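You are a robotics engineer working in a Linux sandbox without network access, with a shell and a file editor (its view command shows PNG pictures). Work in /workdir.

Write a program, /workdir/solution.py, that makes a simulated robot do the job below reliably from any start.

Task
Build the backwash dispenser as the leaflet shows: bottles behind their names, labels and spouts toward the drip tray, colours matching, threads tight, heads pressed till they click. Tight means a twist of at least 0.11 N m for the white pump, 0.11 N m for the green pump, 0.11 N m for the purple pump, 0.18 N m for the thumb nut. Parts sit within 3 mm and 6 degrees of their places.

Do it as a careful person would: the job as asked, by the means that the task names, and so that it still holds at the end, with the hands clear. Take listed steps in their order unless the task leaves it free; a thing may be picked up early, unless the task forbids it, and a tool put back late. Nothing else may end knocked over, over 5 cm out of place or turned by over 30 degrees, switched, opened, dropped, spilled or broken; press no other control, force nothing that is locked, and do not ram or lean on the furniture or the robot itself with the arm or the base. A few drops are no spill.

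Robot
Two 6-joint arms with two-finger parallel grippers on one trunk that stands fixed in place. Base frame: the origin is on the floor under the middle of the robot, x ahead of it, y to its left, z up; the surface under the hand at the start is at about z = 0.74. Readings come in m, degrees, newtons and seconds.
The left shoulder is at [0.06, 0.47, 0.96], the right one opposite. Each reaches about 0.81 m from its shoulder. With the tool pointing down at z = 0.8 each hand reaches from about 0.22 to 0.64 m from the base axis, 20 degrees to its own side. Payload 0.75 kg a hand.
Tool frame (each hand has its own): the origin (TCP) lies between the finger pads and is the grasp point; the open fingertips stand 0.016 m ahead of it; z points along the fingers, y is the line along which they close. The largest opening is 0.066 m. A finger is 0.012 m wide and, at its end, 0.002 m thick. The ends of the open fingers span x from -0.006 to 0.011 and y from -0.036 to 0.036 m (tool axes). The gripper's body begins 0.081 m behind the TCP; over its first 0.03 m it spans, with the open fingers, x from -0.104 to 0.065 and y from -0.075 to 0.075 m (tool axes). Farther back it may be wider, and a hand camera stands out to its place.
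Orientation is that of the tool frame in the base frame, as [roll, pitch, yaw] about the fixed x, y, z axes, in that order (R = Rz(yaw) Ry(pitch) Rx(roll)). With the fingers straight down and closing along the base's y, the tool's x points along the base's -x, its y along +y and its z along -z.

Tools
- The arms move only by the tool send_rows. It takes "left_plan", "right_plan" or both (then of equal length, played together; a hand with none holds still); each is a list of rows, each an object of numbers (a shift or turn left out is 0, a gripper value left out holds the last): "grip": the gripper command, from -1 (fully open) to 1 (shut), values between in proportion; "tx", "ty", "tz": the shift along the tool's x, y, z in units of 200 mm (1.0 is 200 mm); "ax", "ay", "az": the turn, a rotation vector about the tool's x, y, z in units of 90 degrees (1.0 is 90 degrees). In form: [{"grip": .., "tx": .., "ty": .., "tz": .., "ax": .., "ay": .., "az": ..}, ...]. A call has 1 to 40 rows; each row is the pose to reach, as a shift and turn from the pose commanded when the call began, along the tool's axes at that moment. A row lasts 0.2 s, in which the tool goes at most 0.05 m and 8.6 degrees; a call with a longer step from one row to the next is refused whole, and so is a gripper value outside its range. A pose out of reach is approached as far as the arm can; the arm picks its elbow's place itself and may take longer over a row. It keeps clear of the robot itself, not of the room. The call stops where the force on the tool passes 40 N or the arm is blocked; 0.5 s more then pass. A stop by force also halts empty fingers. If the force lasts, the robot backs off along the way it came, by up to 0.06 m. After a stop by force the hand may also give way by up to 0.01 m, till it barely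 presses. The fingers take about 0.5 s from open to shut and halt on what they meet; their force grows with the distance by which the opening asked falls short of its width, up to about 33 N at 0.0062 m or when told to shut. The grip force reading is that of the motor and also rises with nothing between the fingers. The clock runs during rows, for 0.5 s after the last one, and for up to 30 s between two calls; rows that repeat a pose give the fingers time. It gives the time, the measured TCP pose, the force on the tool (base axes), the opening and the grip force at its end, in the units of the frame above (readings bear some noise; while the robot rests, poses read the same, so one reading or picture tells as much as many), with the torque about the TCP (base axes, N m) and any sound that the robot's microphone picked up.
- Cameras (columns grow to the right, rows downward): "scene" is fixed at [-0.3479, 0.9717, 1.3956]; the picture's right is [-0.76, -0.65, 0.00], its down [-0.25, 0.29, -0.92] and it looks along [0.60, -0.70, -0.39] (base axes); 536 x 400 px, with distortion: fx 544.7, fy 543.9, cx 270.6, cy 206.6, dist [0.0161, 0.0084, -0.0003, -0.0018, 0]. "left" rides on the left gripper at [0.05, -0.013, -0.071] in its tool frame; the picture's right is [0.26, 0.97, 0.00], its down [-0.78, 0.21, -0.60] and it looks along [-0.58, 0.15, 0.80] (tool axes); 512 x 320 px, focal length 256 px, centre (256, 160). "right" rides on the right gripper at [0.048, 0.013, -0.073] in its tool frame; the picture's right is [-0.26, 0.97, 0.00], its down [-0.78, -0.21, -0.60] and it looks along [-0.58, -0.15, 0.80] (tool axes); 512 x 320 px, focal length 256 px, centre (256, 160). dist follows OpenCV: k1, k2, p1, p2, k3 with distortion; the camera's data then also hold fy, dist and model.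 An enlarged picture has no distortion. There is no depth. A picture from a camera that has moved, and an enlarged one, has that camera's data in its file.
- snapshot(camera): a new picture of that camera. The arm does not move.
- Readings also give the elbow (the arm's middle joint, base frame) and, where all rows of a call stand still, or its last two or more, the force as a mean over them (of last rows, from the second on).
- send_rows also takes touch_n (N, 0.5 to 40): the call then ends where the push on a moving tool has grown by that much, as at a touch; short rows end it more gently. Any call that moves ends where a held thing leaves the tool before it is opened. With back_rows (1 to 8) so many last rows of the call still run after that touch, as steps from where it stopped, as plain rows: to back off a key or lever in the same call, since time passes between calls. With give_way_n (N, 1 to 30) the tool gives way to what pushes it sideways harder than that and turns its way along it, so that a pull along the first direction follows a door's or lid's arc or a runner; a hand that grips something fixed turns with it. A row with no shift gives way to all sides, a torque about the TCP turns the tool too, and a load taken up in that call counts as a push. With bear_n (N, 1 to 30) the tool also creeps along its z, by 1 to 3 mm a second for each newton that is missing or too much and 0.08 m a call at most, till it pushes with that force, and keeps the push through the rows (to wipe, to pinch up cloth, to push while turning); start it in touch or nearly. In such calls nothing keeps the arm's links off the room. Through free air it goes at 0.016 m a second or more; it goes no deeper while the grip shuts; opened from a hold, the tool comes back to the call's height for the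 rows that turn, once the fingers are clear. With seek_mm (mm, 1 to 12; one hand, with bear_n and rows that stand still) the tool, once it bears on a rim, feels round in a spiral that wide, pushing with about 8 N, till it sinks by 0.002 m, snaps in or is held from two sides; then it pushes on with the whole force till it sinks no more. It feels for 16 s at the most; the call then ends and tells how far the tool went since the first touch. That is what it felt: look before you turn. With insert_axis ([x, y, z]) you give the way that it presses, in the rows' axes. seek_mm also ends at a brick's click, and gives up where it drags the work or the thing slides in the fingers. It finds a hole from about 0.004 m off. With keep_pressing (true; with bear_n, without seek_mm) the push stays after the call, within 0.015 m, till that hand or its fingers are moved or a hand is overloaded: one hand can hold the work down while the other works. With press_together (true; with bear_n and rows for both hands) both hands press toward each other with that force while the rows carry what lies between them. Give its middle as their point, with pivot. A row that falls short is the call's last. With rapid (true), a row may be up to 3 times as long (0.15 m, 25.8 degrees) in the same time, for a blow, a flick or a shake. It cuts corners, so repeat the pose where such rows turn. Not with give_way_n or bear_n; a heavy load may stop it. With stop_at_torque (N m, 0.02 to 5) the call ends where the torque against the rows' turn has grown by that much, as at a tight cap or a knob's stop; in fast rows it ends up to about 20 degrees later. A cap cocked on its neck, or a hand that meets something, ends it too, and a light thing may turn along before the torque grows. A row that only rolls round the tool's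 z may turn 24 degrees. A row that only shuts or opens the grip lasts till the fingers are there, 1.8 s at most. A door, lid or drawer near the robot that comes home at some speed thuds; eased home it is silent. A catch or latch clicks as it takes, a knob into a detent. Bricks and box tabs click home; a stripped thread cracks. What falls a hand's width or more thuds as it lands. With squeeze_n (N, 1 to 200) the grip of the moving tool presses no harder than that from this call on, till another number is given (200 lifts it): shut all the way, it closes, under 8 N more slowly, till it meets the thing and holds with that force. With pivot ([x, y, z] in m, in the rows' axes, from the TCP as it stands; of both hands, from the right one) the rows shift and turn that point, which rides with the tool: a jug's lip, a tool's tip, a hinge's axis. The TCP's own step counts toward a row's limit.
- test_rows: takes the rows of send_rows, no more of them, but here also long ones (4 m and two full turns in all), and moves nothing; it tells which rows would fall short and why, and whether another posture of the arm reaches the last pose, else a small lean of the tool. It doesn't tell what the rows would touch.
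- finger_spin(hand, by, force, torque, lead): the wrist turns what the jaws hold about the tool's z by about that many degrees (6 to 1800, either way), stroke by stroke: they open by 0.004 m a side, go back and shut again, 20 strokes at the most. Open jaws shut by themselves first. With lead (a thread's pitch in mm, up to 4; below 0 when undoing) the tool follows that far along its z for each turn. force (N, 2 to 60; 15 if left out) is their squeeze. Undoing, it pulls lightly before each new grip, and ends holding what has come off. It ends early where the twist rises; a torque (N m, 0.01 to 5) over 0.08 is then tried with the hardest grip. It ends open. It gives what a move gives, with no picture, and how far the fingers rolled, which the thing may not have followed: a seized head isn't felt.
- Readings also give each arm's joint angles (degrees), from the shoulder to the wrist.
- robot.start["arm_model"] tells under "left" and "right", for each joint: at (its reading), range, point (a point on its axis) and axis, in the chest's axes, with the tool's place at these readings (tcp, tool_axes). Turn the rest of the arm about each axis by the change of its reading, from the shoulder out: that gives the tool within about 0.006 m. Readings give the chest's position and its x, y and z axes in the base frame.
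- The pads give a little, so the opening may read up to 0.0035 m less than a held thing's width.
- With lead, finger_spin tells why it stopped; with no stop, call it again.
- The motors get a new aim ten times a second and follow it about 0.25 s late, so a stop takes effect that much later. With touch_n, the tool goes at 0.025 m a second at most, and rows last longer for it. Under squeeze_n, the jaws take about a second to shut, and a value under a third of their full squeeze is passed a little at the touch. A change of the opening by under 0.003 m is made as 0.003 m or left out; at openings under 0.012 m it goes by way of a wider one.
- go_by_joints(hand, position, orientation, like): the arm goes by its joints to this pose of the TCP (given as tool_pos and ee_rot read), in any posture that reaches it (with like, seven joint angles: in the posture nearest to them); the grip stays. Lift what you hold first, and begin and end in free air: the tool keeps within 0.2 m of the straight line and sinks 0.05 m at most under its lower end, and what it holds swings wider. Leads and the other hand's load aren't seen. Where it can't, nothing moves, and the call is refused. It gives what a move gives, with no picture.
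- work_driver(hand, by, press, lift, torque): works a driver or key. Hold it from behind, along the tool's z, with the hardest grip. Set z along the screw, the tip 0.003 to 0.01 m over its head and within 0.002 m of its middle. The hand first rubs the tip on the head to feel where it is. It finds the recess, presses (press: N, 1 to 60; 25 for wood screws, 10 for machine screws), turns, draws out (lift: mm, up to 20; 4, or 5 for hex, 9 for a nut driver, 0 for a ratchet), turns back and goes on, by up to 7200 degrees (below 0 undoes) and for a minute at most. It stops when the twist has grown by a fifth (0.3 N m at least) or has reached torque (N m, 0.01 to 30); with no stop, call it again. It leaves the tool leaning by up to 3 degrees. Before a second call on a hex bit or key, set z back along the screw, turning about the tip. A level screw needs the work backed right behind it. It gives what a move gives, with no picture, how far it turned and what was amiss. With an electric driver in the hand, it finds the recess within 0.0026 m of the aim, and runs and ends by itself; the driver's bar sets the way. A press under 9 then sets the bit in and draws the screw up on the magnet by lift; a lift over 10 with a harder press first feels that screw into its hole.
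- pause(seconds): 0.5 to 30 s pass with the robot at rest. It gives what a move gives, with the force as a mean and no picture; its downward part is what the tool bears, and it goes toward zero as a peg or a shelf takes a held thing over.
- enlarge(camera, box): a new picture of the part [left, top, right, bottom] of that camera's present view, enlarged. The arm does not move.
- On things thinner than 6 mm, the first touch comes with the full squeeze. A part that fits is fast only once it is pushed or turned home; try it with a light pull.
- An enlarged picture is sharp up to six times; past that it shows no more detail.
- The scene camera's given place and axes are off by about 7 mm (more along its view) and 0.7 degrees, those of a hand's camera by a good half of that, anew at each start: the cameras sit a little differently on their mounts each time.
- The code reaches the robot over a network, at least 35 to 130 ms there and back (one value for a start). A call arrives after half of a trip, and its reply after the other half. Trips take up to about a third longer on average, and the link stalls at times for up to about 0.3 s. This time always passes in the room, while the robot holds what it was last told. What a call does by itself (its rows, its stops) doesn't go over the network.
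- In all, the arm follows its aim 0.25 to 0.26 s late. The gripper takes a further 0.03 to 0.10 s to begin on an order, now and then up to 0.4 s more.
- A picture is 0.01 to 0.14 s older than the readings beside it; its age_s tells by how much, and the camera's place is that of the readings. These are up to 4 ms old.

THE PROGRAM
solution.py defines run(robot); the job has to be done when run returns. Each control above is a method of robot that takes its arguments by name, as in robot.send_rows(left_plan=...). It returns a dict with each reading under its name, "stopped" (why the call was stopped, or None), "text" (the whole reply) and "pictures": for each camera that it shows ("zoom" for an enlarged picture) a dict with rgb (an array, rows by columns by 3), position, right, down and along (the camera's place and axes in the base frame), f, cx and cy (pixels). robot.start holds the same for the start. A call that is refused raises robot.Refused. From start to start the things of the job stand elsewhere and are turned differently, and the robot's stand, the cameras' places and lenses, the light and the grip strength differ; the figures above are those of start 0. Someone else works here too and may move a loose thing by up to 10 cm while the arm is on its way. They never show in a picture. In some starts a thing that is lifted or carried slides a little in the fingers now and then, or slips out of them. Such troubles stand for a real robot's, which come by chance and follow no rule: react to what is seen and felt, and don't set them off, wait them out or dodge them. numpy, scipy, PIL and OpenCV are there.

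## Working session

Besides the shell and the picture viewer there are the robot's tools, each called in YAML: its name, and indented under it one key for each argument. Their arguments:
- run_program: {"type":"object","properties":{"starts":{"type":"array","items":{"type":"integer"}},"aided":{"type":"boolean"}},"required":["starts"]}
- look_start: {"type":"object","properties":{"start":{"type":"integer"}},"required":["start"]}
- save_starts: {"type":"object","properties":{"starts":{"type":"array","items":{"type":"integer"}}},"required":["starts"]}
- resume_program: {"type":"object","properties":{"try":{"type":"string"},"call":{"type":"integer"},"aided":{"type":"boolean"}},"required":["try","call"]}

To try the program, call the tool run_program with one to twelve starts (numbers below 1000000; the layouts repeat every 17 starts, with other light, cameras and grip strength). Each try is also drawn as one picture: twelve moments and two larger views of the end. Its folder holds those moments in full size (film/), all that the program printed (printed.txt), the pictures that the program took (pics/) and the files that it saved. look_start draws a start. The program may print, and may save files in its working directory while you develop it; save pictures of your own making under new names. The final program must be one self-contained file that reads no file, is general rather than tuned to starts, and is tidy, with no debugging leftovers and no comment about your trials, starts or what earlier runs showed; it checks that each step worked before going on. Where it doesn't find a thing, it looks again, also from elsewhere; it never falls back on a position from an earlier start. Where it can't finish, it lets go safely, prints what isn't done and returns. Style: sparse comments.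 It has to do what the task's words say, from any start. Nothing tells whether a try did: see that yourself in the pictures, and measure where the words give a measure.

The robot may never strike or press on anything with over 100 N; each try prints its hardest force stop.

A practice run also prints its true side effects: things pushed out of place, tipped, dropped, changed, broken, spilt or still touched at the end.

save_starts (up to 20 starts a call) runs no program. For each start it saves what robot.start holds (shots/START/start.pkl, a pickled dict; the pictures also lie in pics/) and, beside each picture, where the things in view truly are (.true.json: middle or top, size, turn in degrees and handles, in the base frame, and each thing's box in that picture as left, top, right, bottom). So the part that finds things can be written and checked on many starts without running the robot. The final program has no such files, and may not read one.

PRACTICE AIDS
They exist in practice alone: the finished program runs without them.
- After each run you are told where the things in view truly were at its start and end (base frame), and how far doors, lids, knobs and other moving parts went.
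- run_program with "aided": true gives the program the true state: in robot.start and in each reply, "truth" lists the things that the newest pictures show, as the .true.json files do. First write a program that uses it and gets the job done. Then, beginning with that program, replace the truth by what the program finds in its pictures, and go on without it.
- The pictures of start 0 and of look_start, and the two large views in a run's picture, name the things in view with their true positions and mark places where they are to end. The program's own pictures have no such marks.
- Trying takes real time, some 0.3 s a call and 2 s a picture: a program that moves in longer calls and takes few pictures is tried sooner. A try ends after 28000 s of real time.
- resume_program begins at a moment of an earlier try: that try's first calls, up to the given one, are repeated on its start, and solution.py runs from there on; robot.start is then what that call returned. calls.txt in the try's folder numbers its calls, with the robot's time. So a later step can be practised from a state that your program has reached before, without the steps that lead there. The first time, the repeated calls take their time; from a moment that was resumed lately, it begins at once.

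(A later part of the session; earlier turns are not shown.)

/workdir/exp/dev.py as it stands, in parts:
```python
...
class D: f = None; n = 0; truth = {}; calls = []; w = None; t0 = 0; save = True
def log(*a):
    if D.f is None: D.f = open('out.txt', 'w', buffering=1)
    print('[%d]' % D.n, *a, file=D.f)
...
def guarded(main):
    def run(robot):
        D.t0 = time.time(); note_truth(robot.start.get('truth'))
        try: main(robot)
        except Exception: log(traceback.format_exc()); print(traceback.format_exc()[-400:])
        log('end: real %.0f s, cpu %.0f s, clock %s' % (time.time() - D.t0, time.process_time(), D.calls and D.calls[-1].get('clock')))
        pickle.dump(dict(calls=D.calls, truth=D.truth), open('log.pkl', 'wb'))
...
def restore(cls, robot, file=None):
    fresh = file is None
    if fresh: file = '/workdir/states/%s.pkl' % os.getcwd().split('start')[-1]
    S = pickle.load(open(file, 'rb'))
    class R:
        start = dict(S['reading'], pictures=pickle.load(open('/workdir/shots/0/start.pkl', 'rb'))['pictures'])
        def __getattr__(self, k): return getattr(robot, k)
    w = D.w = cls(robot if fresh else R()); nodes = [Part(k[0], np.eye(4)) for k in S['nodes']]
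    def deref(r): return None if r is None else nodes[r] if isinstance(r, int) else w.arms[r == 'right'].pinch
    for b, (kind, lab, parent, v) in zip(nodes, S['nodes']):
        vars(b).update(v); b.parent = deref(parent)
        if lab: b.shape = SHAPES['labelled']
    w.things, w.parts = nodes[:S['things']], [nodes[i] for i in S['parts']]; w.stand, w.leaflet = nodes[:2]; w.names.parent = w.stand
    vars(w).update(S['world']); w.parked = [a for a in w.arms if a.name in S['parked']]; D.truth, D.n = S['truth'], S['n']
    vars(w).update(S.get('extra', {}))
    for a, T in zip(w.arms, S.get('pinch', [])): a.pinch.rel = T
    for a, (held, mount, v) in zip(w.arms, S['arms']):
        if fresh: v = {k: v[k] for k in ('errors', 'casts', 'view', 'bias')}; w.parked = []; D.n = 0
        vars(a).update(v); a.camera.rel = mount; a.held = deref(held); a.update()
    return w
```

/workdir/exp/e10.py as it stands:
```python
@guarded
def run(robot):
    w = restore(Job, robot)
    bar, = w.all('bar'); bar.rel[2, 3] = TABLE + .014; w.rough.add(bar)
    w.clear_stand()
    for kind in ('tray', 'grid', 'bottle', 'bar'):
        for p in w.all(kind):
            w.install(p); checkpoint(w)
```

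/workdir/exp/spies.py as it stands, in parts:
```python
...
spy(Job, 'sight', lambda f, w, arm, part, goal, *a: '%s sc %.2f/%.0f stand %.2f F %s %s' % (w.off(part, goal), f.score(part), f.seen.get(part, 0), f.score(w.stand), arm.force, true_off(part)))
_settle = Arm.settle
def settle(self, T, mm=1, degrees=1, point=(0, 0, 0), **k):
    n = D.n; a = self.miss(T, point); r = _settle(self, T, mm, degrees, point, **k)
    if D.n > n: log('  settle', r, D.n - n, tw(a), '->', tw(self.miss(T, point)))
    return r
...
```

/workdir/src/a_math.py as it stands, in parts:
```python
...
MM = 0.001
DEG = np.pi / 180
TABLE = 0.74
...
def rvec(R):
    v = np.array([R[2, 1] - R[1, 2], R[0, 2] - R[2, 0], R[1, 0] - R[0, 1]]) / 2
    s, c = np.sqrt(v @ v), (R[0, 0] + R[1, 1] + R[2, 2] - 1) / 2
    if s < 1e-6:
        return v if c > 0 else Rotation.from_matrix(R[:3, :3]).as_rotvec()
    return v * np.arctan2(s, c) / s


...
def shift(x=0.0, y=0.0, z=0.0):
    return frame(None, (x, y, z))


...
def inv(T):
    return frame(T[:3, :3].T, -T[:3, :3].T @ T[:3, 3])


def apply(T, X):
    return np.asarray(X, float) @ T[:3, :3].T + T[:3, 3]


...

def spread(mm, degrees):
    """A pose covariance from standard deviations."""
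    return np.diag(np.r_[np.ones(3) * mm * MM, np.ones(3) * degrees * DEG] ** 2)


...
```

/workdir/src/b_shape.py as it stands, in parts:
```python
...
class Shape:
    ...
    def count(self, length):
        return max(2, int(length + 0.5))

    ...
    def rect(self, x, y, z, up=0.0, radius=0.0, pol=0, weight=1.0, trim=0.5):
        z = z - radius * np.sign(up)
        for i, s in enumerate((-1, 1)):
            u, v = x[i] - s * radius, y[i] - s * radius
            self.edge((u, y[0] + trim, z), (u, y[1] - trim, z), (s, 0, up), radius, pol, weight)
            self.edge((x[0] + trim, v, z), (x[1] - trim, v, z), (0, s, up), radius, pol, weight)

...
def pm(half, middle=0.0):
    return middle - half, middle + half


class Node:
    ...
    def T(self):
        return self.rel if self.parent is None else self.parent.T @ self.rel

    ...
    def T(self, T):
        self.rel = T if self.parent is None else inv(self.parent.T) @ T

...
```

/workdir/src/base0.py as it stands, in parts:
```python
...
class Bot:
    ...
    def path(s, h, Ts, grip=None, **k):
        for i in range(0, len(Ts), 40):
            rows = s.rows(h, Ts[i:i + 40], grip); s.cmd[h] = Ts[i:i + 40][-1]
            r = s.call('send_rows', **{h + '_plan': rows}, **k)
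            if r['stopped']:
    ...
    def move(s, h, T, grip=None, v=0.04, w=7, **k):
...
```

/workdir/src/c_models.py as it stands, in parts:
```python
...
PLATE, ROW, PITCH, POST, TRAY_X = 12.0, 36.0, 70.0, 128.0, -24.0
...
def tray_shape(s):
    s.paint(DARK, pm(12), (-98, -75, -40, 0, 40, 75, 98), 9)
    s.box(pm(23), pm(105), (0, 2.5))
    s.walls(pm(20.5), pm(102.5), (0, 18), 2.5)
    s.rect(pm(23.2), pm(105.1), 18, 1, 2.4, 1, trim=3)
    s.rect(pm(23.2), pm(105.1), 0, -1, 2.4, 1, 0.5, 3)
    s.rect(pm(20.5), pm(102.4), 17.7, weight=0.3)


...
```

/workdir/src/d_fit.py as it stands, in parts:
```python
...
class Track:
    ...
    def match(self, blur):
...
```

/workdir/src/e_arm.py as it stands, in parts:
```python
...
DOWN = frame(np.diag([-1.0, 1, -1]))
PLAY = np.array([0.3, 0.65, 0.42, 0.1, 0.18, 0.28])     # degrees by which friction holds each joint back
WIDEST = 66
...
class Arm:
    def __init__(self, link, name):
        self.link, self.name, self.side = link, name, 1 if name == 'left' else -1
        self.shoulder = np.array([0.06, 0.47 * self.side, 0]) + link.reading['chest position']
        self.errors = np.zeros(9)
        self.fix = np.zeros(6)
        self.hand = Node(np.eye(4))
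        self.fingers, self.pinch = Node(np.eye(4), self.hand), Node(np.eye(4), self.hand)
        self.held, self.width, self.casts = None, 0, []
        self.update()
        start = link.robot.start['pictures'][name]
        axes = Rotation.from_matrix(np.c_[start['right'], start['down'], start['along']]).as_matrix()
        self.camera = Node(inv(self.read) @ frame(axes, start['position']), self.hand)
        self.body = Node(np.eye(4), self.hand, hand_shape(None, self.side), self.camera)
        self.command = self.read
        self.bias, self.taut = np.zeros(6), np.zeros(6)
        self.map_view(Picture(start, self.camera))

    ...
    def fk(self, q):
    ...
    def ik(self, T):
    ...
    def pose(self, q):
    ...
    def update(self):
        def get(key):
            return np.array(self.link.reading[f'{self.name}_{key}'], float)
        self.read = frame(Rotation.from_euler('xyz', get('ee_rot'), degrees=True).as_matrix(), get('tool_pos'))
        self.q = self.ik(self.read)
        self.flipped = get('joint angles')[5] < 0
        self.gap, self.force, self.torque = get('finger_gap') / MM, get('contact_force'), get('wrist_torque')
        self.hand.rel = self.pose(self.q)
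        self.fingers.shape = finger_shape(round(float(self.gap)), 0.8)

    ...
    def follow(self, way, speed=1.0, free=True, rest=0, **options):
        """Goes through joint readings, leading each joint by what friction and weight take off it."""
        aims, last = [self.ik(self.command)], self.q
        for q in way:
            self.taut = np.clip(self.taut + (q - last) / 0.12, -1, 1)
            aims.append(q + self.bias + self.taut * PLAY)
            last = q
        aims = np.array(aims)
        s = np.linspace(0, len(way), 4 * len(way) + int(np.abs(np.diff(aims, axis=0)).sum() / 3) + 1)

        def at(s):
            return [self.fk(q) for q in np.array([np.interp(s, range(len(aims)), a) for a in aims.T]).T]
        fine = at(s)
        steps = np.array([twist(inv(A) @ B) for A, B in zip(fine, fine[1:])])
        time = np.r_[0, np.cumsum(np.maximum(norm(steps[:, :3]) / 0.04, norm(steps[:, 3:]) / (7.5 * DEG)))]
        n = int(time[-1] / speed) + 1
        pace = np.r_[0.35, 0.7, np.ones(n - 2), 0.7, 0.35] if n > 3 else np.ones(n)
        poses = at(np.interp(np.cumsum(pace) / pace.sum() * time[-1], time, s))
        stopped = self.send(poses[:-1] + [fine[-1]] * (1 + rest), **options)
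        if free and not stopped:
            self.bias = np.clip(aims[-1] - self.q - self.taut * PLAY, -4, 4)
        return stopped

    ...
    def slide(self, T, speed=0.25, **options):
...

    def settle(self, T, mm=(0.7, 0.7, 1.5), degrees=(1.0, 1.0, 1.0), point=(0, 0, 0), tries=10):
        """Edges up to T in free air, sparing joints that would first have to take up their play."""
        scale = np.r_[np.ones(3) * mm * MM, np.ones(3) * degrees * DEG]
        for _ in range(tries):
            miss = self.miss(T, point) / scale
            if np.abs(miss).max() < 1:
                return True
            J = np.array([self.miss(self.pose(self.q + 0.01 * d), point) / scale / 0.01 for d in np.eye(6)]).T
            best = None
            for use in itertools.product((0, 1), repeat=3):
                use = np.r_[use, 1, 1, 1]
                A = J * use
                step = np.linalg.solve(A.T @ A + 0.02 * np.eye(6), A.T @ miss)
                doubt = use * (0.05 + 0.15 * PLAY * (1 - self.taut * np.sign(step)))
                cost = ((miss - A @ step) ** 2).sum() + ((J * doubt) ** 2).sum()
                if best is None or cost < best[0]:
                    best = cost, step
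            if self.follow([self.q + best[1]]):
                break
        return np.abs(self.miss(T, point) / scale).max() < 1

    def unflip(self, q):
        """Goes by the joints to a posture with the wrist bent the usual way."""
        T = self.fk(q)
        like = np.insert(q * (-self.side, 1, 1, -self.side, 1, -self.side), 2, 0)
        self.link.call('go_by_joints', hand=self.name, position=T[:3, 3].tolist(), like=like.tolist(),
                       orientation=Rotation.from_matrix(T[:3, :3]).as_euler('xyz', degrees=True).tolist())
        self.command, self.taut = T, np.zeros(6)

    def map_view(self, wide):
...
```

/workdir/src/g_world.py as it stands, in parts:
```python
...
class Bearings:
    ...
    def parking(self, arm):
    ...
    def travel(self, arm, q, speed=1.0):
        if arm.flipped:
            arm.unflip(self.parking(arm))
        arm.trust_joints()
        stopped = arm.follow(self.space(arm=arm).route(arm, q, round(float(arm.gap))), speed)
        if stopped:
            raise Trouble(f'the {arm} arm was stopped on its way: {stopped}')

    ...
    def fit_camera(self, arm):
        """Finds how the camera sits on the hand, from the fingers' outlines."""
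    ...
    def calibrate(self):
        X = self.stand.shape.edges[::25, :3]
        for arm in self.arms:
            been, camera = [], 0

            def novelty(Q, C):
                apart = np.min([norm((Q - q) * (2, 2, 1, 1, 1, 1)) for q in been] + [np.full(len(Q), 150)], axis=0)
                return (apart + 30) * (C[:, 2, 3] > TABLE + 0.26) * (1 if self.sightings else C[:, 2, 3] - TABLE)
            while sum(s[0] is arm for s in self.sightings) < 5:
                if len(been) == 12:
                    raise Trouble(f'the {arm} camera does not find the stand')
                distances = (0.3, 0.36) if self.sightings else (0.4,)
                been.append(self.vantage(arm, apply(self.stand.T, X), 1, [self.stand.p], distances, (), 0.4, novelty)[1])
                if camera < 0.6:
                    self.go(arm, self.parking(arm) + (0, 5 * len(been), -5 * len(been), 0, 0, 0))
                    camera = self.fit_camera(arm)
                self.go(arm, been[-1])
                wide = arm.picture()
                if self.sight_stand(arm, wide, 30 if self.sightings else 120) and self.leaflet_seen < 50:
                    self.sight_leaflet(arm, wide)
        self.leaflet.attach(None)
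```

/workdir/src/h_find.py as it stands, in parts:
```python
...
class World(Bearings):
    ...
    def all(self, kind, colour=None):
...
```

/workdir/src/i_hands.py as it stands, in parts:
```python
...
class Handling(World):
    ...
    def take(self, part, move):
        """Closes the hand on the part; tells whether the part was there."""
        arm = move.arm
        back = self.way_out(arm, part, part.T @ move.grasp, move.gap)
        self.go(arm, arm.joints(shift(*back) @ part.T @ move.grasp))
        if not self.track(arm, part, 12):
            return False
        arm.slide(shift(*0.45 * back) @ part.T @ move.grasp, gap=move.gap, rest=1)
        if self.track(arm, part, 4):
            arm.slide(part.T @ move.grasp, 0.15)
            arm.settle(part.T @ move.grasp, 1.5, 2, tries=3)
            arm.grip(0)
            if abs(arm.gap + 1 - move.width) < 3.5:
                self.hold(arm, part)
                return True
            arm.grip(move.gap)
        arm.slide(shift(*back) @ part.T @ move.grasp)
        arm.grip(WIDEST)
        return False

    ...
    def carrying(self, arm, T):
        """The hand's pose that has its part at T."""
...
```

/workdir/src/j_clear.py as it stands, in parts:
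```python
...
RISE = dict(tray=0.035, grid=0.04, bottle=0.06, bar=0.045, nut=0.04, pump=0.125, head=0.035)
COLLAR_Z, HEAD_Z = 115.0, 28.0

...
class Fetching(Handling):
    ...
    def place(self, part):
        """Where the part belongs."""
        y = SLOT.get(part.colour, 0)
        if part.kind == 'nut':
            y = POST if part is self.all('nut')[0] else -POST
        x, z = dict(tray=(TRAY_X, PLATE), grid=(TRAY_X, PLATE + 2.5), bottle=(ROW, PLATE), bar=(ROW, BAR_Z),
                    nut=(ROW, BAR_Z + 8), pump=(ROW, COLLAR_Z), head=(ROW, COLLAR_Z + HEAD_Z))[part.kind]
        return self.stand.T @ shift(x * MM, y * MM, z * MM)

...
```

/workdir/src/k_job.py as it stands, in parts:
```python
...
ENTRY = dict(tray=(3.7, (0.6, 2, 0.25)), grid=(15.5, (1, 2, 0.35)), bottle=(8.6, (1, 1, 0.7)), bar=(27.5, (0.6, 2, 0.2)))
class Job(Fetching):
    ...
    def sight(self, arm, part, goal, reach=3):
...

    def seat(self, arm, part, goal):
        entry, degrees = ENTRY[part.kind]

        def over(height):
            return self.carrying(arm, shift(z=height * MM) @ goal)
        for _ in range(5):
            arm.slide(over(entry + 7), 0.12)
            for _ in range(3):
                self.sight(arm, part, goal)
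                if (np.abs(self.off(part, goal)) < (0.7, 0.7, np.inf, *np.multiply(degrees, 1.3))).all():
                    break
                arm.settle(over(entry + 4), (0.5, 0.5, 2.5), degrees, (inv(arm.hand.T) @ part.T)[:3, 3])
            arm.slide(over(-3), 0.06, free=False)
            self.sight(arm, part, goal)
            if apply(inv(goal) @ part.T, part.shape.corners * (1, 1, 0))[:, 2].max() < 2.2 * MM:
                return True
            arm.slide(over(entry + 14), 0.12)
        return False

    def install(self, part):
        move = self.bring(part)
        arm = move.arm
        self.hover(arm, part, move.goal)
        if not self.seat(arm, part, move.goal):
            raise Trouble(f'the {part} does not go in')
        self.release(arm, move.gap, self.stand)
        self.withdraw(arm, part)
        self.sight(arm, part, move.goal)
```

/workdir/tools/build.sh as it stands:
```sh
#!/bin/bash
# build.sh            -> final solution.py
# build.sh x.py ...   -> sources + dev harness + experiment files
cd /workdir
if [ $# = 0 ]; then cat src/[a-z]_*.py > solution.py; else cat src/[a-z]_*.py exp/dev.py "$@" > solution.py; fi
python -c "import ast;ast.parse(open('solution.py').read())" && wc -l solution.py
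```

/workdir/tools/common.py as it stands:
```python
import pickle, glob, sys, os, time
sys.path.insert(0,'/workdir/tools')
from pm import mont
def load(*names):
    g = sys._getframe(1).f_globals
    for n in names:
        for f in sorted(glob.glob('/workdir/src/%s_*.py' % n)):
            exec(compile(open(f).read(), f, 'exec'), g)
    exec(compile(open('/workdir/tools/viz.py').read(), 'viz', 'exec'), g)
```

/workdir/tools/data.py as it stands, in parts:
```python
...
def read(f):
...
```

View /workdir/tmp/a.png

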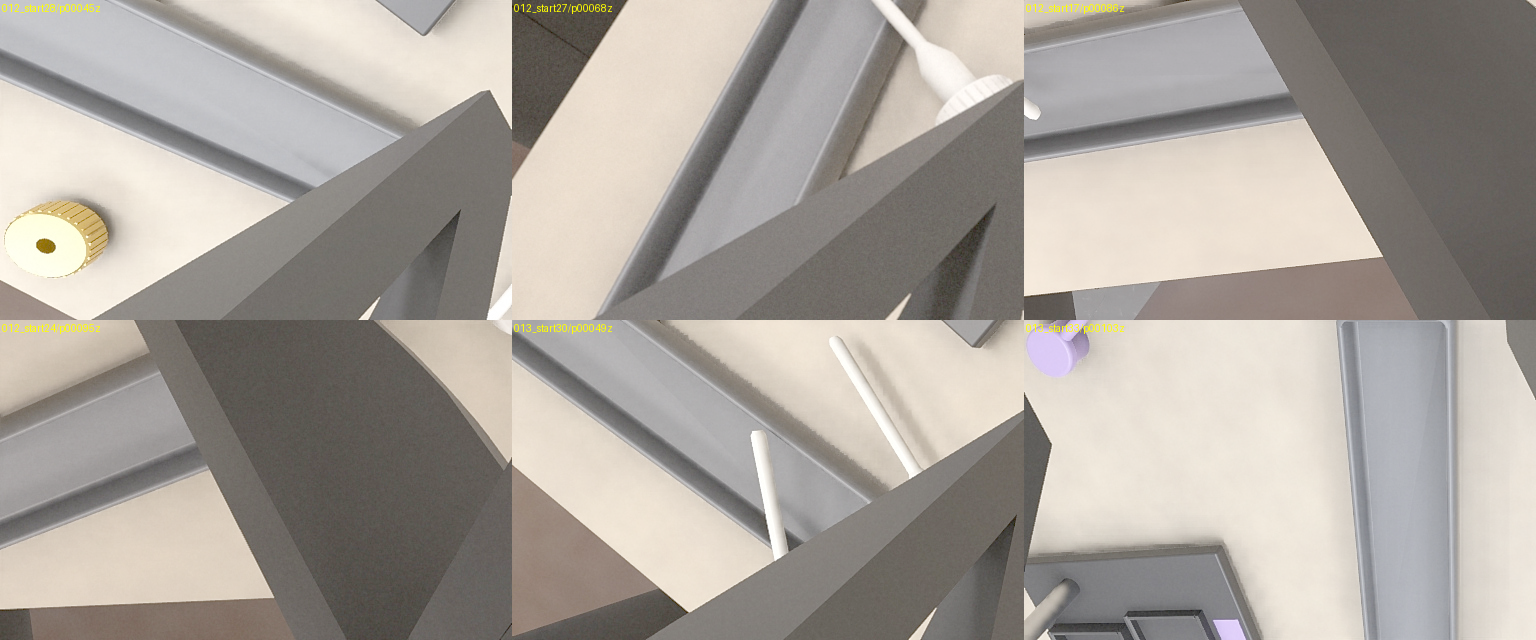

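```bash
cd /workdir && cat > tools/ed.py <<'E'
def ed(f, *pairs):
    import glob
    f, = glob.glob('/workdir/src/%s_*.py' % f) if len(f) == 1 else ['/workdir/' + f]
    s = open(f).read()
    for a, b in zip(pairs[::2], pairs[1::2]):
        if isinstance(a, tuple):
            i = s.index(a[0]); j = s.index(a[1], i + 1) if a[1] else len(s); assert s.count(a[0]) == 1, a
            s = s[:i] + b + s[j:]
        else:
            assert s.count(a) == 1, (s.count(a), a)
            s = s.replace(a, b)
    open(f, 'w').write(s)
E
export PYTHONPATH=tools; python - <<'E'
from ed import ed
ed('c','''    s.rect(pm(23.2), pm(105.1), 18, 1, 2.4, 1, trim=3)
    s.rect(pm(23.2), pm(105.1), 0, -1, 2.4, 1, 0.5, 3)
    s.rect(pm(20.5), pm(102.4), 17.7, weight=0.3)
''','''    s.rect(pm(23.2), pm(105.1), 18, 1, 2.4, trim=3)
    s.rect(pm(23.2), pm(105.1), 0, -1, 2.4, weight=0.4, trim=3)
''')
ed('e','[0.3, 0.65, 0.42, 0.1, 0.18, 0.28])     #','[0.3, 0.7, 0.33, 0.07, 0.13, 0.22])     #',
'''        aims, last = [self.ik(self.command)], self.q
''','''        aims, last = [self.ik(self.command)], self.q
        learning = min(0.4 + np.abs(way[-1] - last).max() / 15, 1)
''',
'''            self.bias = np.clip(aims[-1] - self.q - self.taut * PLAY, -4, 4)''',
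'''            self.bias += learning * (np.clip(aims[-1] - self.q - self.taut * PLAY, -4, 4) - self.bias)''',
'point=(0, 0, 0), tries=10','point=(0, 0, 0), tries=5',
"        self.flipped = get('joint angles')[5] < 0\n","        self.astray |= get('joint angles')[5] < 0\n",
"        self.held, self.width, self.casts = None, 0, []\n","        self.held, self.width, self.casts, self.astray = None, 0, [], False\n",
'''    def unflip(self, q):
        """Goes by the joints to a posture with the wrist bent the usual way."""''','''    def reset(self, q):
        """Goes by the joints to a known command, with the wrist bent the usual way."""''',
"        self.command, self.taut = T, np.zeros(6)\n","        self.command, self.taut, self.bias, self.astray = T, np.zeros(6), q - self.q, False\n")
ed('g','''        if arm.flipped:
            arm.unflip(self.parking(arm))''','''        if arm.astray:
            arm.reset(self.parking(arm))''',
'''                    camera = self.fit_camera(arm)
''','''                    arm.reset(arm.q)
                    camera = self.fit_camera(arm)
''')
ed('j','grid=(TRAY_X, PLATE + 2.5)','grid=(TRAY_X, PLATE + 4)','COLLAR_Z, HEAD_Z = 115.0, 28.0','COLLAR_Z, HEAD_Z = 119.0, 28.0')
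ed('k',('ENTRY = ','\n'),"ENTRY = dict(tray=(6.3, (0.8, 2, 0.4)), grid=(14, (1, 2, 0.4)), bottle=(9.5, (1.2, 1.2, 1.2)), bar=(28, (0.6, 2, 0.25)))",
('    def seat(','    def install'),'''    def seat(self, arm, part, goal):
        entry, degrees = ENTRY[part.kind]

        def over(height):
            return self.carrying(arm, shift(z=height * MM) @ goal)
        for _ in range(5):
            arm.slide(over(entry + 9), 0.12)
            self.sight(arm, part, goal)
            arm.settle(over(entry + 4), (0.8, 0.8, 2.5), degrees, (inv(arm.hand.T) @ part.T)[:3, 3])
            arm.slide(over(-3), 0.06, free=False)
            self.sight(arm, part, goal)
            if apply(inv(goal) @ part.T, part.shape.corners * (1, 1, 0))[:, 2].max() < 2.8 * MM:
                return True
            arm.slide(over(entry + 16), 0.12)
        return False

''')
ed('exp/dev.py','''a.held = deref(held); a.update()
''','''a.held = deref(held); a.update()
    for a in w.arms if fresh else (): w.travel(a, w.parking(a)); a.reset(a.q); w.parked = list(w.arms)
''')
ed('exp/e10.py',"    bar, = w.all('bar'); bar.rel[2, 3] = TABLE + .014; w.rough.add(bar)\n","")
E
tools/build.sh exp/spies.py exp/e10.py
```

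```text
2177 solution.py
```

run_program:
  starts: [35,37,39]
  aided: true

```text
start 35: the program ran to its end; ended at 164 s after 134 calls; force stops 0; side effects: bw grid is still touched; picture: runs/019_start35/film.png
truly, at the start (base frame, m): shampoo refill bottle middle [0.517, 0.447, 0.802], turned -103.0 degrees; conditioner refill bottle middle [0.425, 0.418, 0.802], turned -135.0 degrees; toner refill bottle middle [0.468, 0.329, 0.802], turned -51.0 degrees; locking bar middle [0.606, 0.432, 0.758], turned -86.0 degrees; drip tray middle [0.444, -0.038, 0.749], turned -86.0 degrees; drip grid middle [0.394, 0.212, 0.755], turned -84.0 degrees; white pump middle [0.421, -0.257, 0.752], turned -41.0 degrees; white pump head middle [0.587, -0.234, 0.749], turned -75.0 degrees; green pump middle [0.442, 0.061, 0.761], turned -6.0 degrees; green pump head middle [0.568, -0.397, 0.749], turned 81.0 degrees; purple pump middle [0.742, -0.227, 0.759], turned -81.0 degrees; purple pump head middle [0.596, -0.179, 0.749], turned -99.0 degrees; thumb nut middle [0.469, -0.178, 0.748], turned 158.0 degrees; thumb nut middle [0.47, -0.368, 0.748], turned -144.0 degrees; dispenser stand middle [0.588, 0.102, 0.804], turned -88.0 degrees
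truly, at the end (base frame, m): shampoo refill bottle middle [0.517, 0.447, 0.802], turned -103.0 degrees; conditioner refill bottle middle [0.425, 0.418, 0.802], turned -135.0 degrees; toner refill bottle middle [0.468, 0.329, 0.802], turned -51.0 degrees; locking bar middle [0.606, 0.432, 0.758], turned -86.0 degrees; drip tray middle [0.563, 0.1, 0.761], turned -88.0 degrees; drip grid middle [0.564, 0.1, 0.797], turned 92.0 degrees; white pump middle [0.421, -0.258, 0.752], turned -41.0 degrees; white pump head middle [0.587, -0.234, 0.749], turned -75.0 degrees; green pump middle [0.346, 0.524, 0.751], turned 136.0 degrees; green pump head middle [0.568, -0.397, 0.749], turned 81.0 degrees; thumb nut middle [0.469, -0.178, 0.748], turned 158.0 degrees; thumb nut middle [0.47, -0.368, 0.748], turned -144.0 degrees; dispenser stand middle [0.588, 0.102, 0.804], turned -88.0 degrees; pump holder middle [0.702, -0.184, 0.796], turned -86.0 degrees; bar rest middle [0.606, 0.432, 0.747], turned -86.0 degrees; leaflet middle [0.879, 0.148, 0.873], turned -95.0 degrees
Traceback (most recent call last):
  File "solution.py", line 2114, in run
    try: main(robot)
         ~~~~^^^^^^^
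  File "solution.py", line 2177, in run
    w.install(p); checkpoint(w)
    ~~~~~~~~~^^^
  File "solution.py", line 2053, in install
    raise Trouble(f'the {part} does not go in')
<run_path>.Trouble: the grid does not go in

start 37: the program ran to its end; ended at 139 s after 126 calls; force stops 0; side effects: bw grid is still touched; picture: runs/019_start37/film.png
truly, at the start (base frame, m): shampoo refill bottle middle [0.472, 0.313, 0.802], turned -81.0 degrees; conditioner refill bottle middle [0.392, 0.344, 0.802], turned 121.0 degrees; toner refill bottle middle [0.409, 0.141, 0.802], turned -81.0 degrees; locking bar middle [0.576, 0.284, 0.758], turned -97.0 degrees; drip tray middle [0.391, -0.148, 0.749], turned -92.0 degrees; drip grid middle [0.285, -0.088, 0.755], turned 85.0 degrees; white pump middle [0.601, -0.5, 0.752], turned 1.0 degrees; white pump head middle [0.342, -0.294, 0.749], turned -98.0 degrees; green pump middle [0.339, -0.456, 0.752], turned -64.0 degrees; green pump head middle [0.465, -0.398, 0.749], turned -89.0 degrees; purple pump middle [0.276, -0.436, 0.755], turned 69.0 degrees; purple pump head middle [0.459, -0.288, 0.749], turned 60.0 degrees; thumb nut middle [0.269, -0.384, 0.748], turned -100.0 degrees; thumb nut middle [0.528, -0.492, 0.748], turned 112.0 degrees; pump holder middle [0.57, -0.333, 0.796], turned -93.0 degrees; dispenser stand middle [0.529, -0.031, 0.804], turned -93.0 degrees
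truly, at the end (base frame, m): shampoo refill bottle middle [0.472, 0.313, 0.802], turned -81.0 degrees; conditioner refill bottle middle [0.392, 0.344, 0.802], turned 121.0 degrees; toner refill bottle middle [0.409, 0.141, 0.802], turned -81.0 degrees; locking bar middle [0.576, 0.284, 0.758], turned -97.0 degrees; drip tray middle [0.505, -0.029, 0.761], turned 87.0 degrees; drip grid middle [0.504, -0.033, 0.796], turned -93.0 degrees; white pump middle [0.601, -0.5, 0.752], turned 1.0 degrees; white pump head middle [0.342, -0.294, 0.749], turned -98.0 degrees; green pump middle [0.339, -0.456, 0.752], turned -64.0 degrees; green pump head middle [0.465, -0.398, 0.749], turned -89.0 degrees; purple pump middle [0.276, -0.436, 0.755], turned 69.0 degrees; purple pump head middle [0.459, -0.288, 0.749], turned 60.0 degrees; thumb nut middle [0.528, -0.492, 0.748], turned 112.0 degrees; dispenser stand middle [0.529, -0.031, 0.804], turned -93.0 degrees; bar rest middle [0.576, 0.284, 0.747], turned -97.0 degrees; leaflet middle [0.765, -0.101, 0.873], turned -83.0 degrees
Traceback (most recent call last):
  File "solution.py", line 2114, in run
    try: main(robot)
         ~~~~^^^^^^^
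  File "solution.py", line 2177, in run
    w.install(p); checkpoint(w)
    ~~~~~~~~~^^^
  File "solution.py", line 2053, in install
    raise Trouble(f'the {part} does not go in')
<run_path>.Trouble: the grid does not go in

start 39: the program ran to its end; ended at 45 s after 23 calls; force stops 0; side effects: none; picture: runs/019_start39/film.png
truly, at the start (base frame, m): shampoo refill bottle middle [0.489, 0.361, 0.802], turned -104.0 degrees; conditioner refill bottle middle [0.412, 0.49, 0.802], turned -46.0 degrees; toner refill bottle middle [0.504, 0.281, 0.802], turned -77.0 degrees; locking bar middle [0.627, 0.368, 0.758], turned -90.0 degrees; drip tray middle [0.339, -0.11, 0.749], turned -80.0 degrees; drip grid middle [0.346, 0.184, 0.755], turned -99.0 degrees; white pump middle [0.656, -0.515, 0.755], turned -65.0 degrees; white pump head middle [0.414, -0.29, 0.749], turned -56.0 degrees; green pump middle [0.645, 0.09, 0.755], turned 112.0 degrees; green pump head middle [0.485, -0.429, 0.749], turned 4.0 degrees; purple pump middle [0.408, -0.001, 0.755], turned 93.0 degrees; purple pump head middle [0.553, -0.152, 0.749], turned -85.0 degrees; thumb nut middle [0.42, -0.209, 0.748], turned -56.0 degrees; thumb nut middle [0.364, -0.398, 0.748], turned 87.0 degrees; dispenser stand middle [0.537, 0.038, 0.804], turned -88.0 degrees; pump holder middle [0.627, -0.303, 0.796], turned -83.0 degrees
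truly, at the end (base frame, m): shampoo refill bottle middle [0.489, 0.361, 0.802], turned -104.0 degrees; conditioner refill bottle middle [0.412, 0.49, 0.802], turned -46.0 degrees; toner refill bottle middle [0.504, 0.281, 0.802], turned -77.0 degrees; locking bar middle [0.627, 0.368, 0.758], turned -90.0 degrees; drip tray middle [0.339, -0.11, 0.749], turned -80.0 degrees; drip grid middle [0.346, 0.184, 0.755], turned -99.0 degrees; white pump middle [0.656, -0.515, 0.755], turned -65.0 degrees; white pump head middle [0.414, -0.29, 0.749], turned -56.0 degrees; green pump middle [0.367, 0.425, 0.752], turned 39.0 degrees; green pump head middle [0.485, -0.429, 0.749], turned 4.0 degrees; purple pump middle [0.408, -0.001, 0.755], turned 93.0 degrees; purple pump head middle [0.553, -0.152, 0.749], turned -85.0 degrees; thumb nut middle [0.42, -0.209, 0.748], turned -56.0 degrees; thumb nut middle [0.364, -0.398, 0.748], turned 87.0 degrees; bar rest middle [0.627, 0.368, 0.747], turned -90.0 degrees
)
    ~~~~~~~~~~~^^^^^^^^^^^^^^^
  File "solution.py", line 1308, in travel
    stopped = arm.follow(self.space(arm=arm).route(arm, q, round(float(arm.gap))), speed)
                         ~~~~~~~~~~~~~~~~~~~~~~~~~^^^^^^^^^^^^^^^^^^^^^^^^^^^^^^^
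  File "solution.py", line 1149, in route
    raise Trouble(f'the {arm.name} arm finds no free way')
<run_path>.Trouble: the left arm finds no free way
```

```bash
cd /workdir && cat > tools/o.sh <<'E'
#!/bin/bash
# o.sh run start [from] [to] [pattern]: compact log
awk -v a=${3:-0} -v b=${4:-999999} '{ if (match($0,/^\[[0-9]+\]/)) n=substr($0,2,RLENGTH-2)+0; if (n>=a && n<=b) print }' /workdir/runs/0$1_start$2/out.txt | grep -E "${5:-.}" | sed "s/  */ /g; s/\[ /[/g; s/ \]/]/g; s/'//g; s/array//" | cut -c1-${W:-170}
E
chmod +x tools/o.sh; tools/o.sh 19 35 24 85; echo; tools/o.sh 19 37 12 62; echo;  tools/o.sh 19 39 0 30 | head -24; sed -i 's/print(traceback.format_exc()\[-400:\])/print(traceback.format_exc().splitlines()[-1])/' exp/dev.py
```

```text
[24] track (True, tray, 0.95 34, [-0.02 0.26 -0.01] mm [-0. -0. -0.06] deg, [0.03 -0. -0.27] mm [-0. -0.01 -0.] deg)
[26] take (True, tray, gap 45.0 of 46.0, [0.6 0.16 0.09] mm [0.25 0.16 -0.17] deg)
[28] measure (0.96 23, [-0.4 0.33 0.68] mm [0.18 0.42 -0.18] deg, sd, [2.78 0.22 1.78] mm [1.71 0.64 1.01] deg, gap 45.0, ([0.4, -0.4, -3.2]))
[30] measure (0.87 23, [-0.47 -0.31 0.87] mm [-0.08 2.42 0.34] deg, sd, [2.77 0.22 1.8] mm [1.71 0.68 1.01] deg, gap 45.0, ([-6.9, 2. , 0.4]))
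[32] watch (0.90, [0.64 -0.27 1.02] mm [0.41 -0.27 0.13] deg)
[35] sight [2.94 2.67 38.13 -2.69 -1.69 -0.08] sc 0.70/91 stand 0.92 F [-5.9 2.2 0.7] err [0.6 0.1 2.1] tilt 1
[39] sight [-2.56 -1.6 15.47 0.1 1.04 -0.28] sc 0.80/89 stand 0.93 F [-5.3 3. 0.6] err [0.7 0.2 1.5] tilt 3
[42] settle True 3 [2.48 1.72 -5.17] mm [-0.06 -1.04 0.28] deg -> [0.7 0.7 -0.02] mm [-0.71 -0.78 -0.2] deg
[46] sight [-0. -0.52 0.85 -0.31 -1.53 -0.37] sc 0.85/71 stand 0.93 F [-3.7 2.9 6.7] err [-0.2 0.5 -0.2] tilt 0
[52] sight [-0.18 -0.35 0.56 0.1 -1.77 0.] sc 0.92/104 stand 0.91 F [3.4 -2.9 -1.4] err [-0.4 0.5 0.6] tilt 0
[52] checkpoint 52
[52] plan ==== grid left cost 1.8 direct grasp [6. -35. 29.3] yaw 180.0 tilt 160.0 lean 20/20 q [-36. 46. 78. -9. 72. -38.] [-40. 53. 62. 21. 52. 127.]
[55] track (True, grid, 0.96 109, [-4.6 0.08 0.03] mm [0.02 -0.02 0.08] deg, [-0.13 -0. 1.49] mm [0.07 0.04 0.03] deg)
[57] track (True, grid, 0.87 76, [0.02 0.13 -0.01] mm [0.02 0.01 0.02] deg, [0.04 -0. -0.4] mm [0.06 -0.01 0.02] deg)
[59] take (True, grid, gap 22.9 of 24.0, [-0.28 0.04 -0.13] mm [0.16 0.19 -0.13] deg)
[61] measure (0.94 62, [-0.23 0.11 0.4] mm [0.42 -1.6 0.18] deg, sd, [0.24 0.62 0.39] mm [0.54 0.86 0.23] deg, gap 22.9, ([1.4, 0.9, -3.4]))
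[64] measure (0.86 61, [0.32 -0.11 -0.44] mm [0.12 0.12 -0.05] deg, sd, [0.27 0.62 0.42] mm [0.54 0.91 0.23] deg, gap 22.9, ([1. , -0.8, 0.3]))
[66] watch (0.89, [0.4 1.22 -0.27] mm [0.27 -0.05 0.08] deg)
[69] sight [-0.92 -0.4 40.26 0.25 0.29 0.62] sc 0.88/258 stand 0.93 F [0.1 -0.9 1.4] err [-0.2 0.4 1.3] tilt 1
[73] sight [0.82 -0.26 22.05 -0.17 0.56 -0.11] sc 0.85/256 stand 0.94 F [-0.6 0.5 1.1] err [0. 0.1 1.] tilt 1
[75] settle True 2 [0.83 -0.22 -4.05] mm [-0.2 0.55 0.11] deg -> [-0.14 0.72 2.4] mm [-0.03 0.68 0.13] deg
[79] sight [-6.45 1.57 15.13 0.15 3.35 -0.2] sc 0.87/233 stand 0.95 F [-8.6 6.8 13.5] err [-0.3 0.6 1.1] tilt 2
[84] sight [-2.29 0.72 28.93 0.23 -1.62 -0.2] sc 0.89/239 stand 0.94 F [-0.8 1.1 0.6] err [-0.2 0.4 0.9] tilt 1

[13] measure (0.97 29, [-0.85 -0.81 0.42] mm [-0.22 0.08 0.3] deg, sd, [1.04 0.19 0.56] mm [1.15 0.66 0.48] deg, gap 44.7, ([1.2, 0.5, -3.]))
[15] measure (0.96 28, [0.71 0.13 -0.24] mm [0.02 -0.31 0.03] deg, sd, [1.05 0.19 0.57] mm [1.15 0.68 0.48] deg, gap 44.7, ([0.3, -0.4, 0.8]))
[17] watch (0.92, [0.34 -1.97 0.87] mm [-0.11 0.01 -0.43] deg)
[20] sight [1.33 1.01 38.38 0.03 0.07 -0.12] sc 0.95/129 stand 0.94 F [0. -0.5 0.6] err [0.4 1.2 1.4] tilt 0
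[24] sight [-0.3 -1.17 14.54 -0.41 -0.15 -0.08] sc 0.97/131 stand 0.95 F [-0.2 0.5 0.8] err [0.7 0.2 1.5] tilt 1
[28] settle True 4 [0.36 1.16 -4.24] mm [0.42 0.12 0.08] deg -> [-0.27 -0.54 -0.36] mm [0.01 0.16 -0.03] deg
[32] sight [0.3 5.97 7.43 1. 0.61 -0.31] sc 0.92/129 stand 0.95 F [-4.7 -2.4 6.1] err [-0.3 2.1 1.4] tilt 0
[37] sight [2.67 -1.91 17.48 -0.07 -1.31 -0.14] sc 0.97/131 stand 0.94 F [0.2 1. 1.1] err [0.4 0.3 1.5] tilt 1
[40] settle True 3 [-2.56 2.05 -7.18] mm [0.15 1.3 0.14] deg -> [-0.41 -0.39 0.23] mm [-0.54 0.79 -0.19] deg
[44] sight [-0.25 2.15 0.38 -1.29 -0.17 0.02] sc 0.99/125 stand 0.94 F [-6. -5.4 3.] err [-0.1 1.7 0.4] tilt 0
[50] sight [-0.37 0.76 0.04 -0.99 -0.23 -0.04] sc 0.99/144 stand 0.94 F [5.5 4. -2.] err [-0.3 0.2 0.] tilt 0
[50] checkpoint 50
[50] plan ==== grid right cost 1.8 direct grasp [-6. -35. 29.3] yaw -0.0 tilt 160.0 lean 20/20 q [54. 46. 78. 19. 66. 53.] [48. 52. 62. -19. 53. -116.]
[53] track (True, grid, 0.91 101, [2.42 -2.41 0.02] mm [-0.04 0.02 0.18] deg, [-0.11 -0.01 1.13] mm [-0.01 0.04 -0.] deg)
[55] track (True, grid, 0.89 101, [0.13 -0.13 -0.] mm [-0.01 -0.02 0.] deg, [0.02 0. -0.19] mm [0.03 -0.05 0.01] deg)
[57] settle True 1 [1.06 3.15 0.47] mm [0.41 -0.44 -0.23] deg -> [0.39 0.34 0.63] mm [-0.23 -0.24 0.1] deg
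[58] take (True, grid, gap 23.1 of 24.0, [0.33 0.13 0.6] mm [-0.53 0.25 0.02] deg)
[60] measure (0.82 60, [-0.23 0.44 0.76] mm [0.13 -0.69 -0.17] deg, sd, [0.25 0.66 0.41] mm [0.55 0.95 0.23] deg, gap 23.1, ([0.9, 0.9, -3.3]))
[62] measure (0.90 59, [0.34 0.1 -0.46] mm [-0.09 -0.52 0.05] deg, sd, [0.27 0.63 0.4] mm [0.53 0.99 0.21] deg, gap 23.1, ([-2.4, -2.8, 0.5]))

[4] plan ==== green pump left cost 16.7 relay grasp [-10.8 1.9 -94.] yaw -10.0 tilt 45.0 lean 49/50 q [-17. 64. 55. -63. 50. 83.] [33. 32. 135. -67. 55. 152.]
[6] track (True, green pump, 0.76 33, [2.52 -0.94 0.64] mm [-0.02 1.89 0.] deg, [-0. -0. -0.16] mm [0. -0. 0.] deg)
[8] track (True, green pump, 0.83 29, [-0.22 1.03 9.12] mm [-0.31 -0.66 0.] deg, [0.04 -0.01 -0.21] mm [0. 0. 0.] deg)
[12] settle False 3 [-4.35 -13.8 -2.1] mm [-0.24 -0.13 -0.41] deg -> [-9.32 -14.52 -0.22] mm [-0.56 0.26 -1.92] deg
[13] take (True, green pump, gap 3.9 of 5.4, [4.1 13.22 -9.25] mm [-1.65 -0.01 -0.96] deg)
[15] measure (0.14 2, [0.41 0.33 0.16] mm [-0.05 0.09 0.05] deg, sd, [1.55 1.25 2.98] mm [1.99 4.96 1.98] deg, gap 3.9, ([5.8, 4. , -5.8]))
[18] measure (0.02 1, [0.19 0.01 0.08] mm [-0.01 0.04 0.02] deg, sd, [1.85 2. 3.01] mm [2. 4.96 1.99] deg, gap 3.9, ([1.2, 0.1, 0.9]))
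[23] plan ==== tray left cost 4.8 direct grasp [-0. 26.1 23.5] yaw 90.0 tilt 155.0 lean 25/25 q [-60. 53. 66. -16. 38. 27.] [-34. 55. 60. -28. 52. 65.]
[23] Traceback (most recent call last):
 File "solution.py", line 2114, in run
 try: main(robot)
 ~~~~^^^^^^^
 File "solution.py", line 2177, in run
 w.install(p); checkpoint(w)
 ~~~~~~~~~^^^
 File "solution.py", line 2049, in install
 move = self.bring(part)
 File "solution.py", line 1996, in bring
 move = self.fetch(part)
 File "solution.py", line 1983, in fetch
 if move and self.take(part, move):
 ~~~~~~~~~^^^^^^^^^^^^
 File "solution.py", line 2109, in g
 r = f(*a, **k); log(name, show(r, *a, **k)); return r
```

```bash
cd /workdir && cat > tmp/n8.py <<'E'
import pickle,sys,re,numpy as np; sys.path.insert(0,'tools')
from common import *; load(*'abcde')
np.set_printoptions(precision=2,suppress=True,linewidth=200)
ims=[]
for run in sys.argv[1:]:
    L=pickle.load(open('runs/%s/log.pkl'%run,'rb'))['calls']
    for arm,side in (('left',1),('right',-1)):
        A=Arm.__new__(Arm); A.shoulder=np.array([.06,.47*side,0.96]); R=[]
        for l in L[5:]:
            if arm in l['cmd'] and not l['stopped']:
                q=l['q'][arm]; T=A.fk(q)
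                J=np.array([np.r_[A.fk(q+d*.01)[:3,3]-T[:3,3],rvec(A.fk(q+d*.01)[:3,:3]@T[:3,:3].T)]/(.01*DEG) for d in np.eye(6)])
                R.append(np.r_[l['cmd'][arm][-1]-q,J@np.r_[l[arm+'_contact_force'],l[arm+'_wrist_torque']],q])
        R=np.array(R)
        if len(R)<30: continue
        q=R[:,12:]*DEG; p=q[:,1]+q[:,2]-np.pi/2; dr=np.cos(p)*np.cos(q[:,4])-np.sin(p)*np.sin(q[:,4])*np.cos(q[:,3])
        G=[[],[np.sin(q[:,1]+.2),np.cos(p),dr],[np.cos(p),dr],[np.cos(p)*np.sin(q[:,4])*np.sin(q[:,3])],[np.cos(p)*np.cos(q[:,4])*np.cos(q[:,3])-np.sin(p)*np.sin(q[:,4])],[]]
        for j in range(6):
            X=np.array([R[:,6+j],1+0*p]+G[j]).T; c=np.linalg.lstsq(X,R[:,j],rcond=None)[0]
            print(run,arm,j+1,'k=%.0f Nm/rad'%(-1/c[0]/DEG),'coef',c,'res %.2f'%(X@c-R[:,j]).std(),'tau',np.percentile(R[:,6+j],[0,15,85,100]))
E
python tmp/n8.py 019_start35 019_start37
```

```text
019_start35 left 1 k=1048 Nm/rad coef [-0.05 -0.04] res 0.27 tau [-1.3  -0.34  0.42  0.82]
019_start35 left 2 k=263 Nm/rad coef [-0.22  0.11  1.32 -2.36  0.05] res 0.59 tau [-8.63 -1.03  0.91  1.88]
019_start35 left 3 k=181 Nm/rad coef [-0.32  0.54 -1.42  0.08] res 0.35 tau [-4.42 -0.86  1.48  2.1 ]
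019_start35 left 4 k=174 Nm/rad coef [-0.33 -0.01  0.2 ] res 0.31 tau [-0.62 -0.12  0.19  0.91]
019_start35 left 5 k=4856 Nm/rad coef [-0.01 -0.   -0.27] res 0.32 tau [-1.34 -0.34  1.15  1.81]
019_start35 left 6 k=30 Nm/rad coef [-1.9   0.02] res 0.36 tau [-0.18 -0.04  0.07  0.15]
019_start37 right 1 k=310 Nm/rad coef [-0.18 -0.11] res 0.21 tau [-0.76 -0.28  0.42  1.13]
019_start37 right 2 k=209 Nm/rad coef [-0.27 -5.87 12.47 -6.85  0.18] res 0.56 tau [-10.18  -2.68   0.6    1.31]
019_start37 right 3 k=216 Nm/rad coef [-0.26 -0.28 -0.11 -0.15] res 0.21 tau [-3.13 -1.18  0.53  1.84]
019_start37 right 4 k=263 Nm/rad coef [-0.22  0.04  0.31] res 0.25 tau [-1.16 -0.26  0.12  0.32]
019_start37 right 5 k=276 Nm/rad coef [-0.21 -0.16 -0.46] res 0.26 tau [-1.28 -0.87  0.88  2.02]
019_start37 right 6 k=13 Nm/rad coef [-4.39 -0.1 ] res 0.30 tau [-0.26 -0.11  0.04  0.24]
```

```bash
cd /workdir && export PYTHONPATH=tools; python - <<'E'
from ed import ed
ed('e',('    def settle(','    def reset('),'''    def jacobian(self, point):
        return np.array([self.miss(self.pose(self.q + 0.01 * d), point) / 0.01 for d in np.eye(6)]).T

    def edge(self, T, scale, point):
        """One short step toward T that spares joints which would first have to take up their play."""
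        miss, J, best = self.miss(T, point) / scale, self.jacobian(point) / scale[:, None], None
        for use in itertools.product((0, 1), repeat=3):
            use = np.r_[use, 1, 1, 1]
            A = J * use
            step = np.linalg.solve(A.T @ A + 0.02 * np.eye(6), A.T @ miss)
            doubt = use * (0.05 + 0.15 * PLAY * (1 - self.taut * np.sign(step)))
            cost = ((miss - A @ step) ** 2).sum() + ((J * doubt) ** 2).sum()
            if best is None or cost < best[0]:
                best = cost, step
        return self.follow([self.q + best[1]])

    def settle(self, T, scale, point=(0, 0, 0), tries=5):
        for _ in range(tries):
            if np.abs(self.miss(T, point) / scale).max() < 1 or self.edge(T, scale, point):
                break
        return np.abs(self.miss(T, point) / scale).max() < 1

    def sink(self, T, scale, point, step=3 * MM, patience=4):
        """Lowers the hand to T in short steps, keeping it right over T; tells whether nothing held it up."""
        lowest, stalled, bias = np.inf, 0, self.bias.copy()
        while stalled <= patience:
            miss = self.miss(T, point)
            height = -miss[2]
            if height < 0.8 * MM:
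                return True
            stalled += 1
            if height < lowest - 0.3 * step:
                lowest, stalled, bias = height, 0, self.bias.copy()
            down = step if np.abs(miss / scale)[:2].max() < 1.5 else 0.4 * step
            if self.edge(shift(z=max(height - down, -MM)) @ T, scale, point):
                break
        self.bias = bias
        return False

''')
ed('a','def spread(','''def margins(mm, degrees):
    return np.r_[np.ones(3) * mm * MM, np.ones(3) * degrees * DEG]


def spread(''','np.diag(np.r_[np.ones(3) * mm * MM, np.ones(3) * degrees * DEG] ** 2)','np.diag(margins(mm, degrees) ** 2)')
ed('i','arm.settle(part.T @ move.grasp, 1.5, 2, tries=3)','arm.settle(part.T @ move.grasp, margins(1.5, 2), tries=3)')
ed('k','''            arm.settle(over(entry + 4), (0.8, 0.8, 2.5), degrees, (inv(arm.hand.T) @ part.T)[:3, 3])
            arm.slide(over(-3), 0.06, free=False)
''','''            arm.sink(over(-1), margins((0.7, 0.7, 2), degrees), (inv(arm.hand.T) @ part.T)[:3, 3])
''')
ed('exp/spies.py',('_settle = ',None),'''_edge = Arm.edge
def edge(self, T, scale, point):
    r = _edge(self, T, scale, point); m = -self.miss(getattr(self, 'final', T), point)
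    log('   e', (m / margins(1, 1)).round(1), self.taut[:3].round(1), self.force)
    return r
Arm.edge = edge
_sink = Arm.sink
def sink(self, T, *a, **k):
    self.final = T; r = _sink(self, T, *a, **k); del self.final; log('sink', r); return r
Arm.sink = sink
''')
E
tools/build.sh exp/spies.py exp/e10.py
```

```text
2202 solution.py
```

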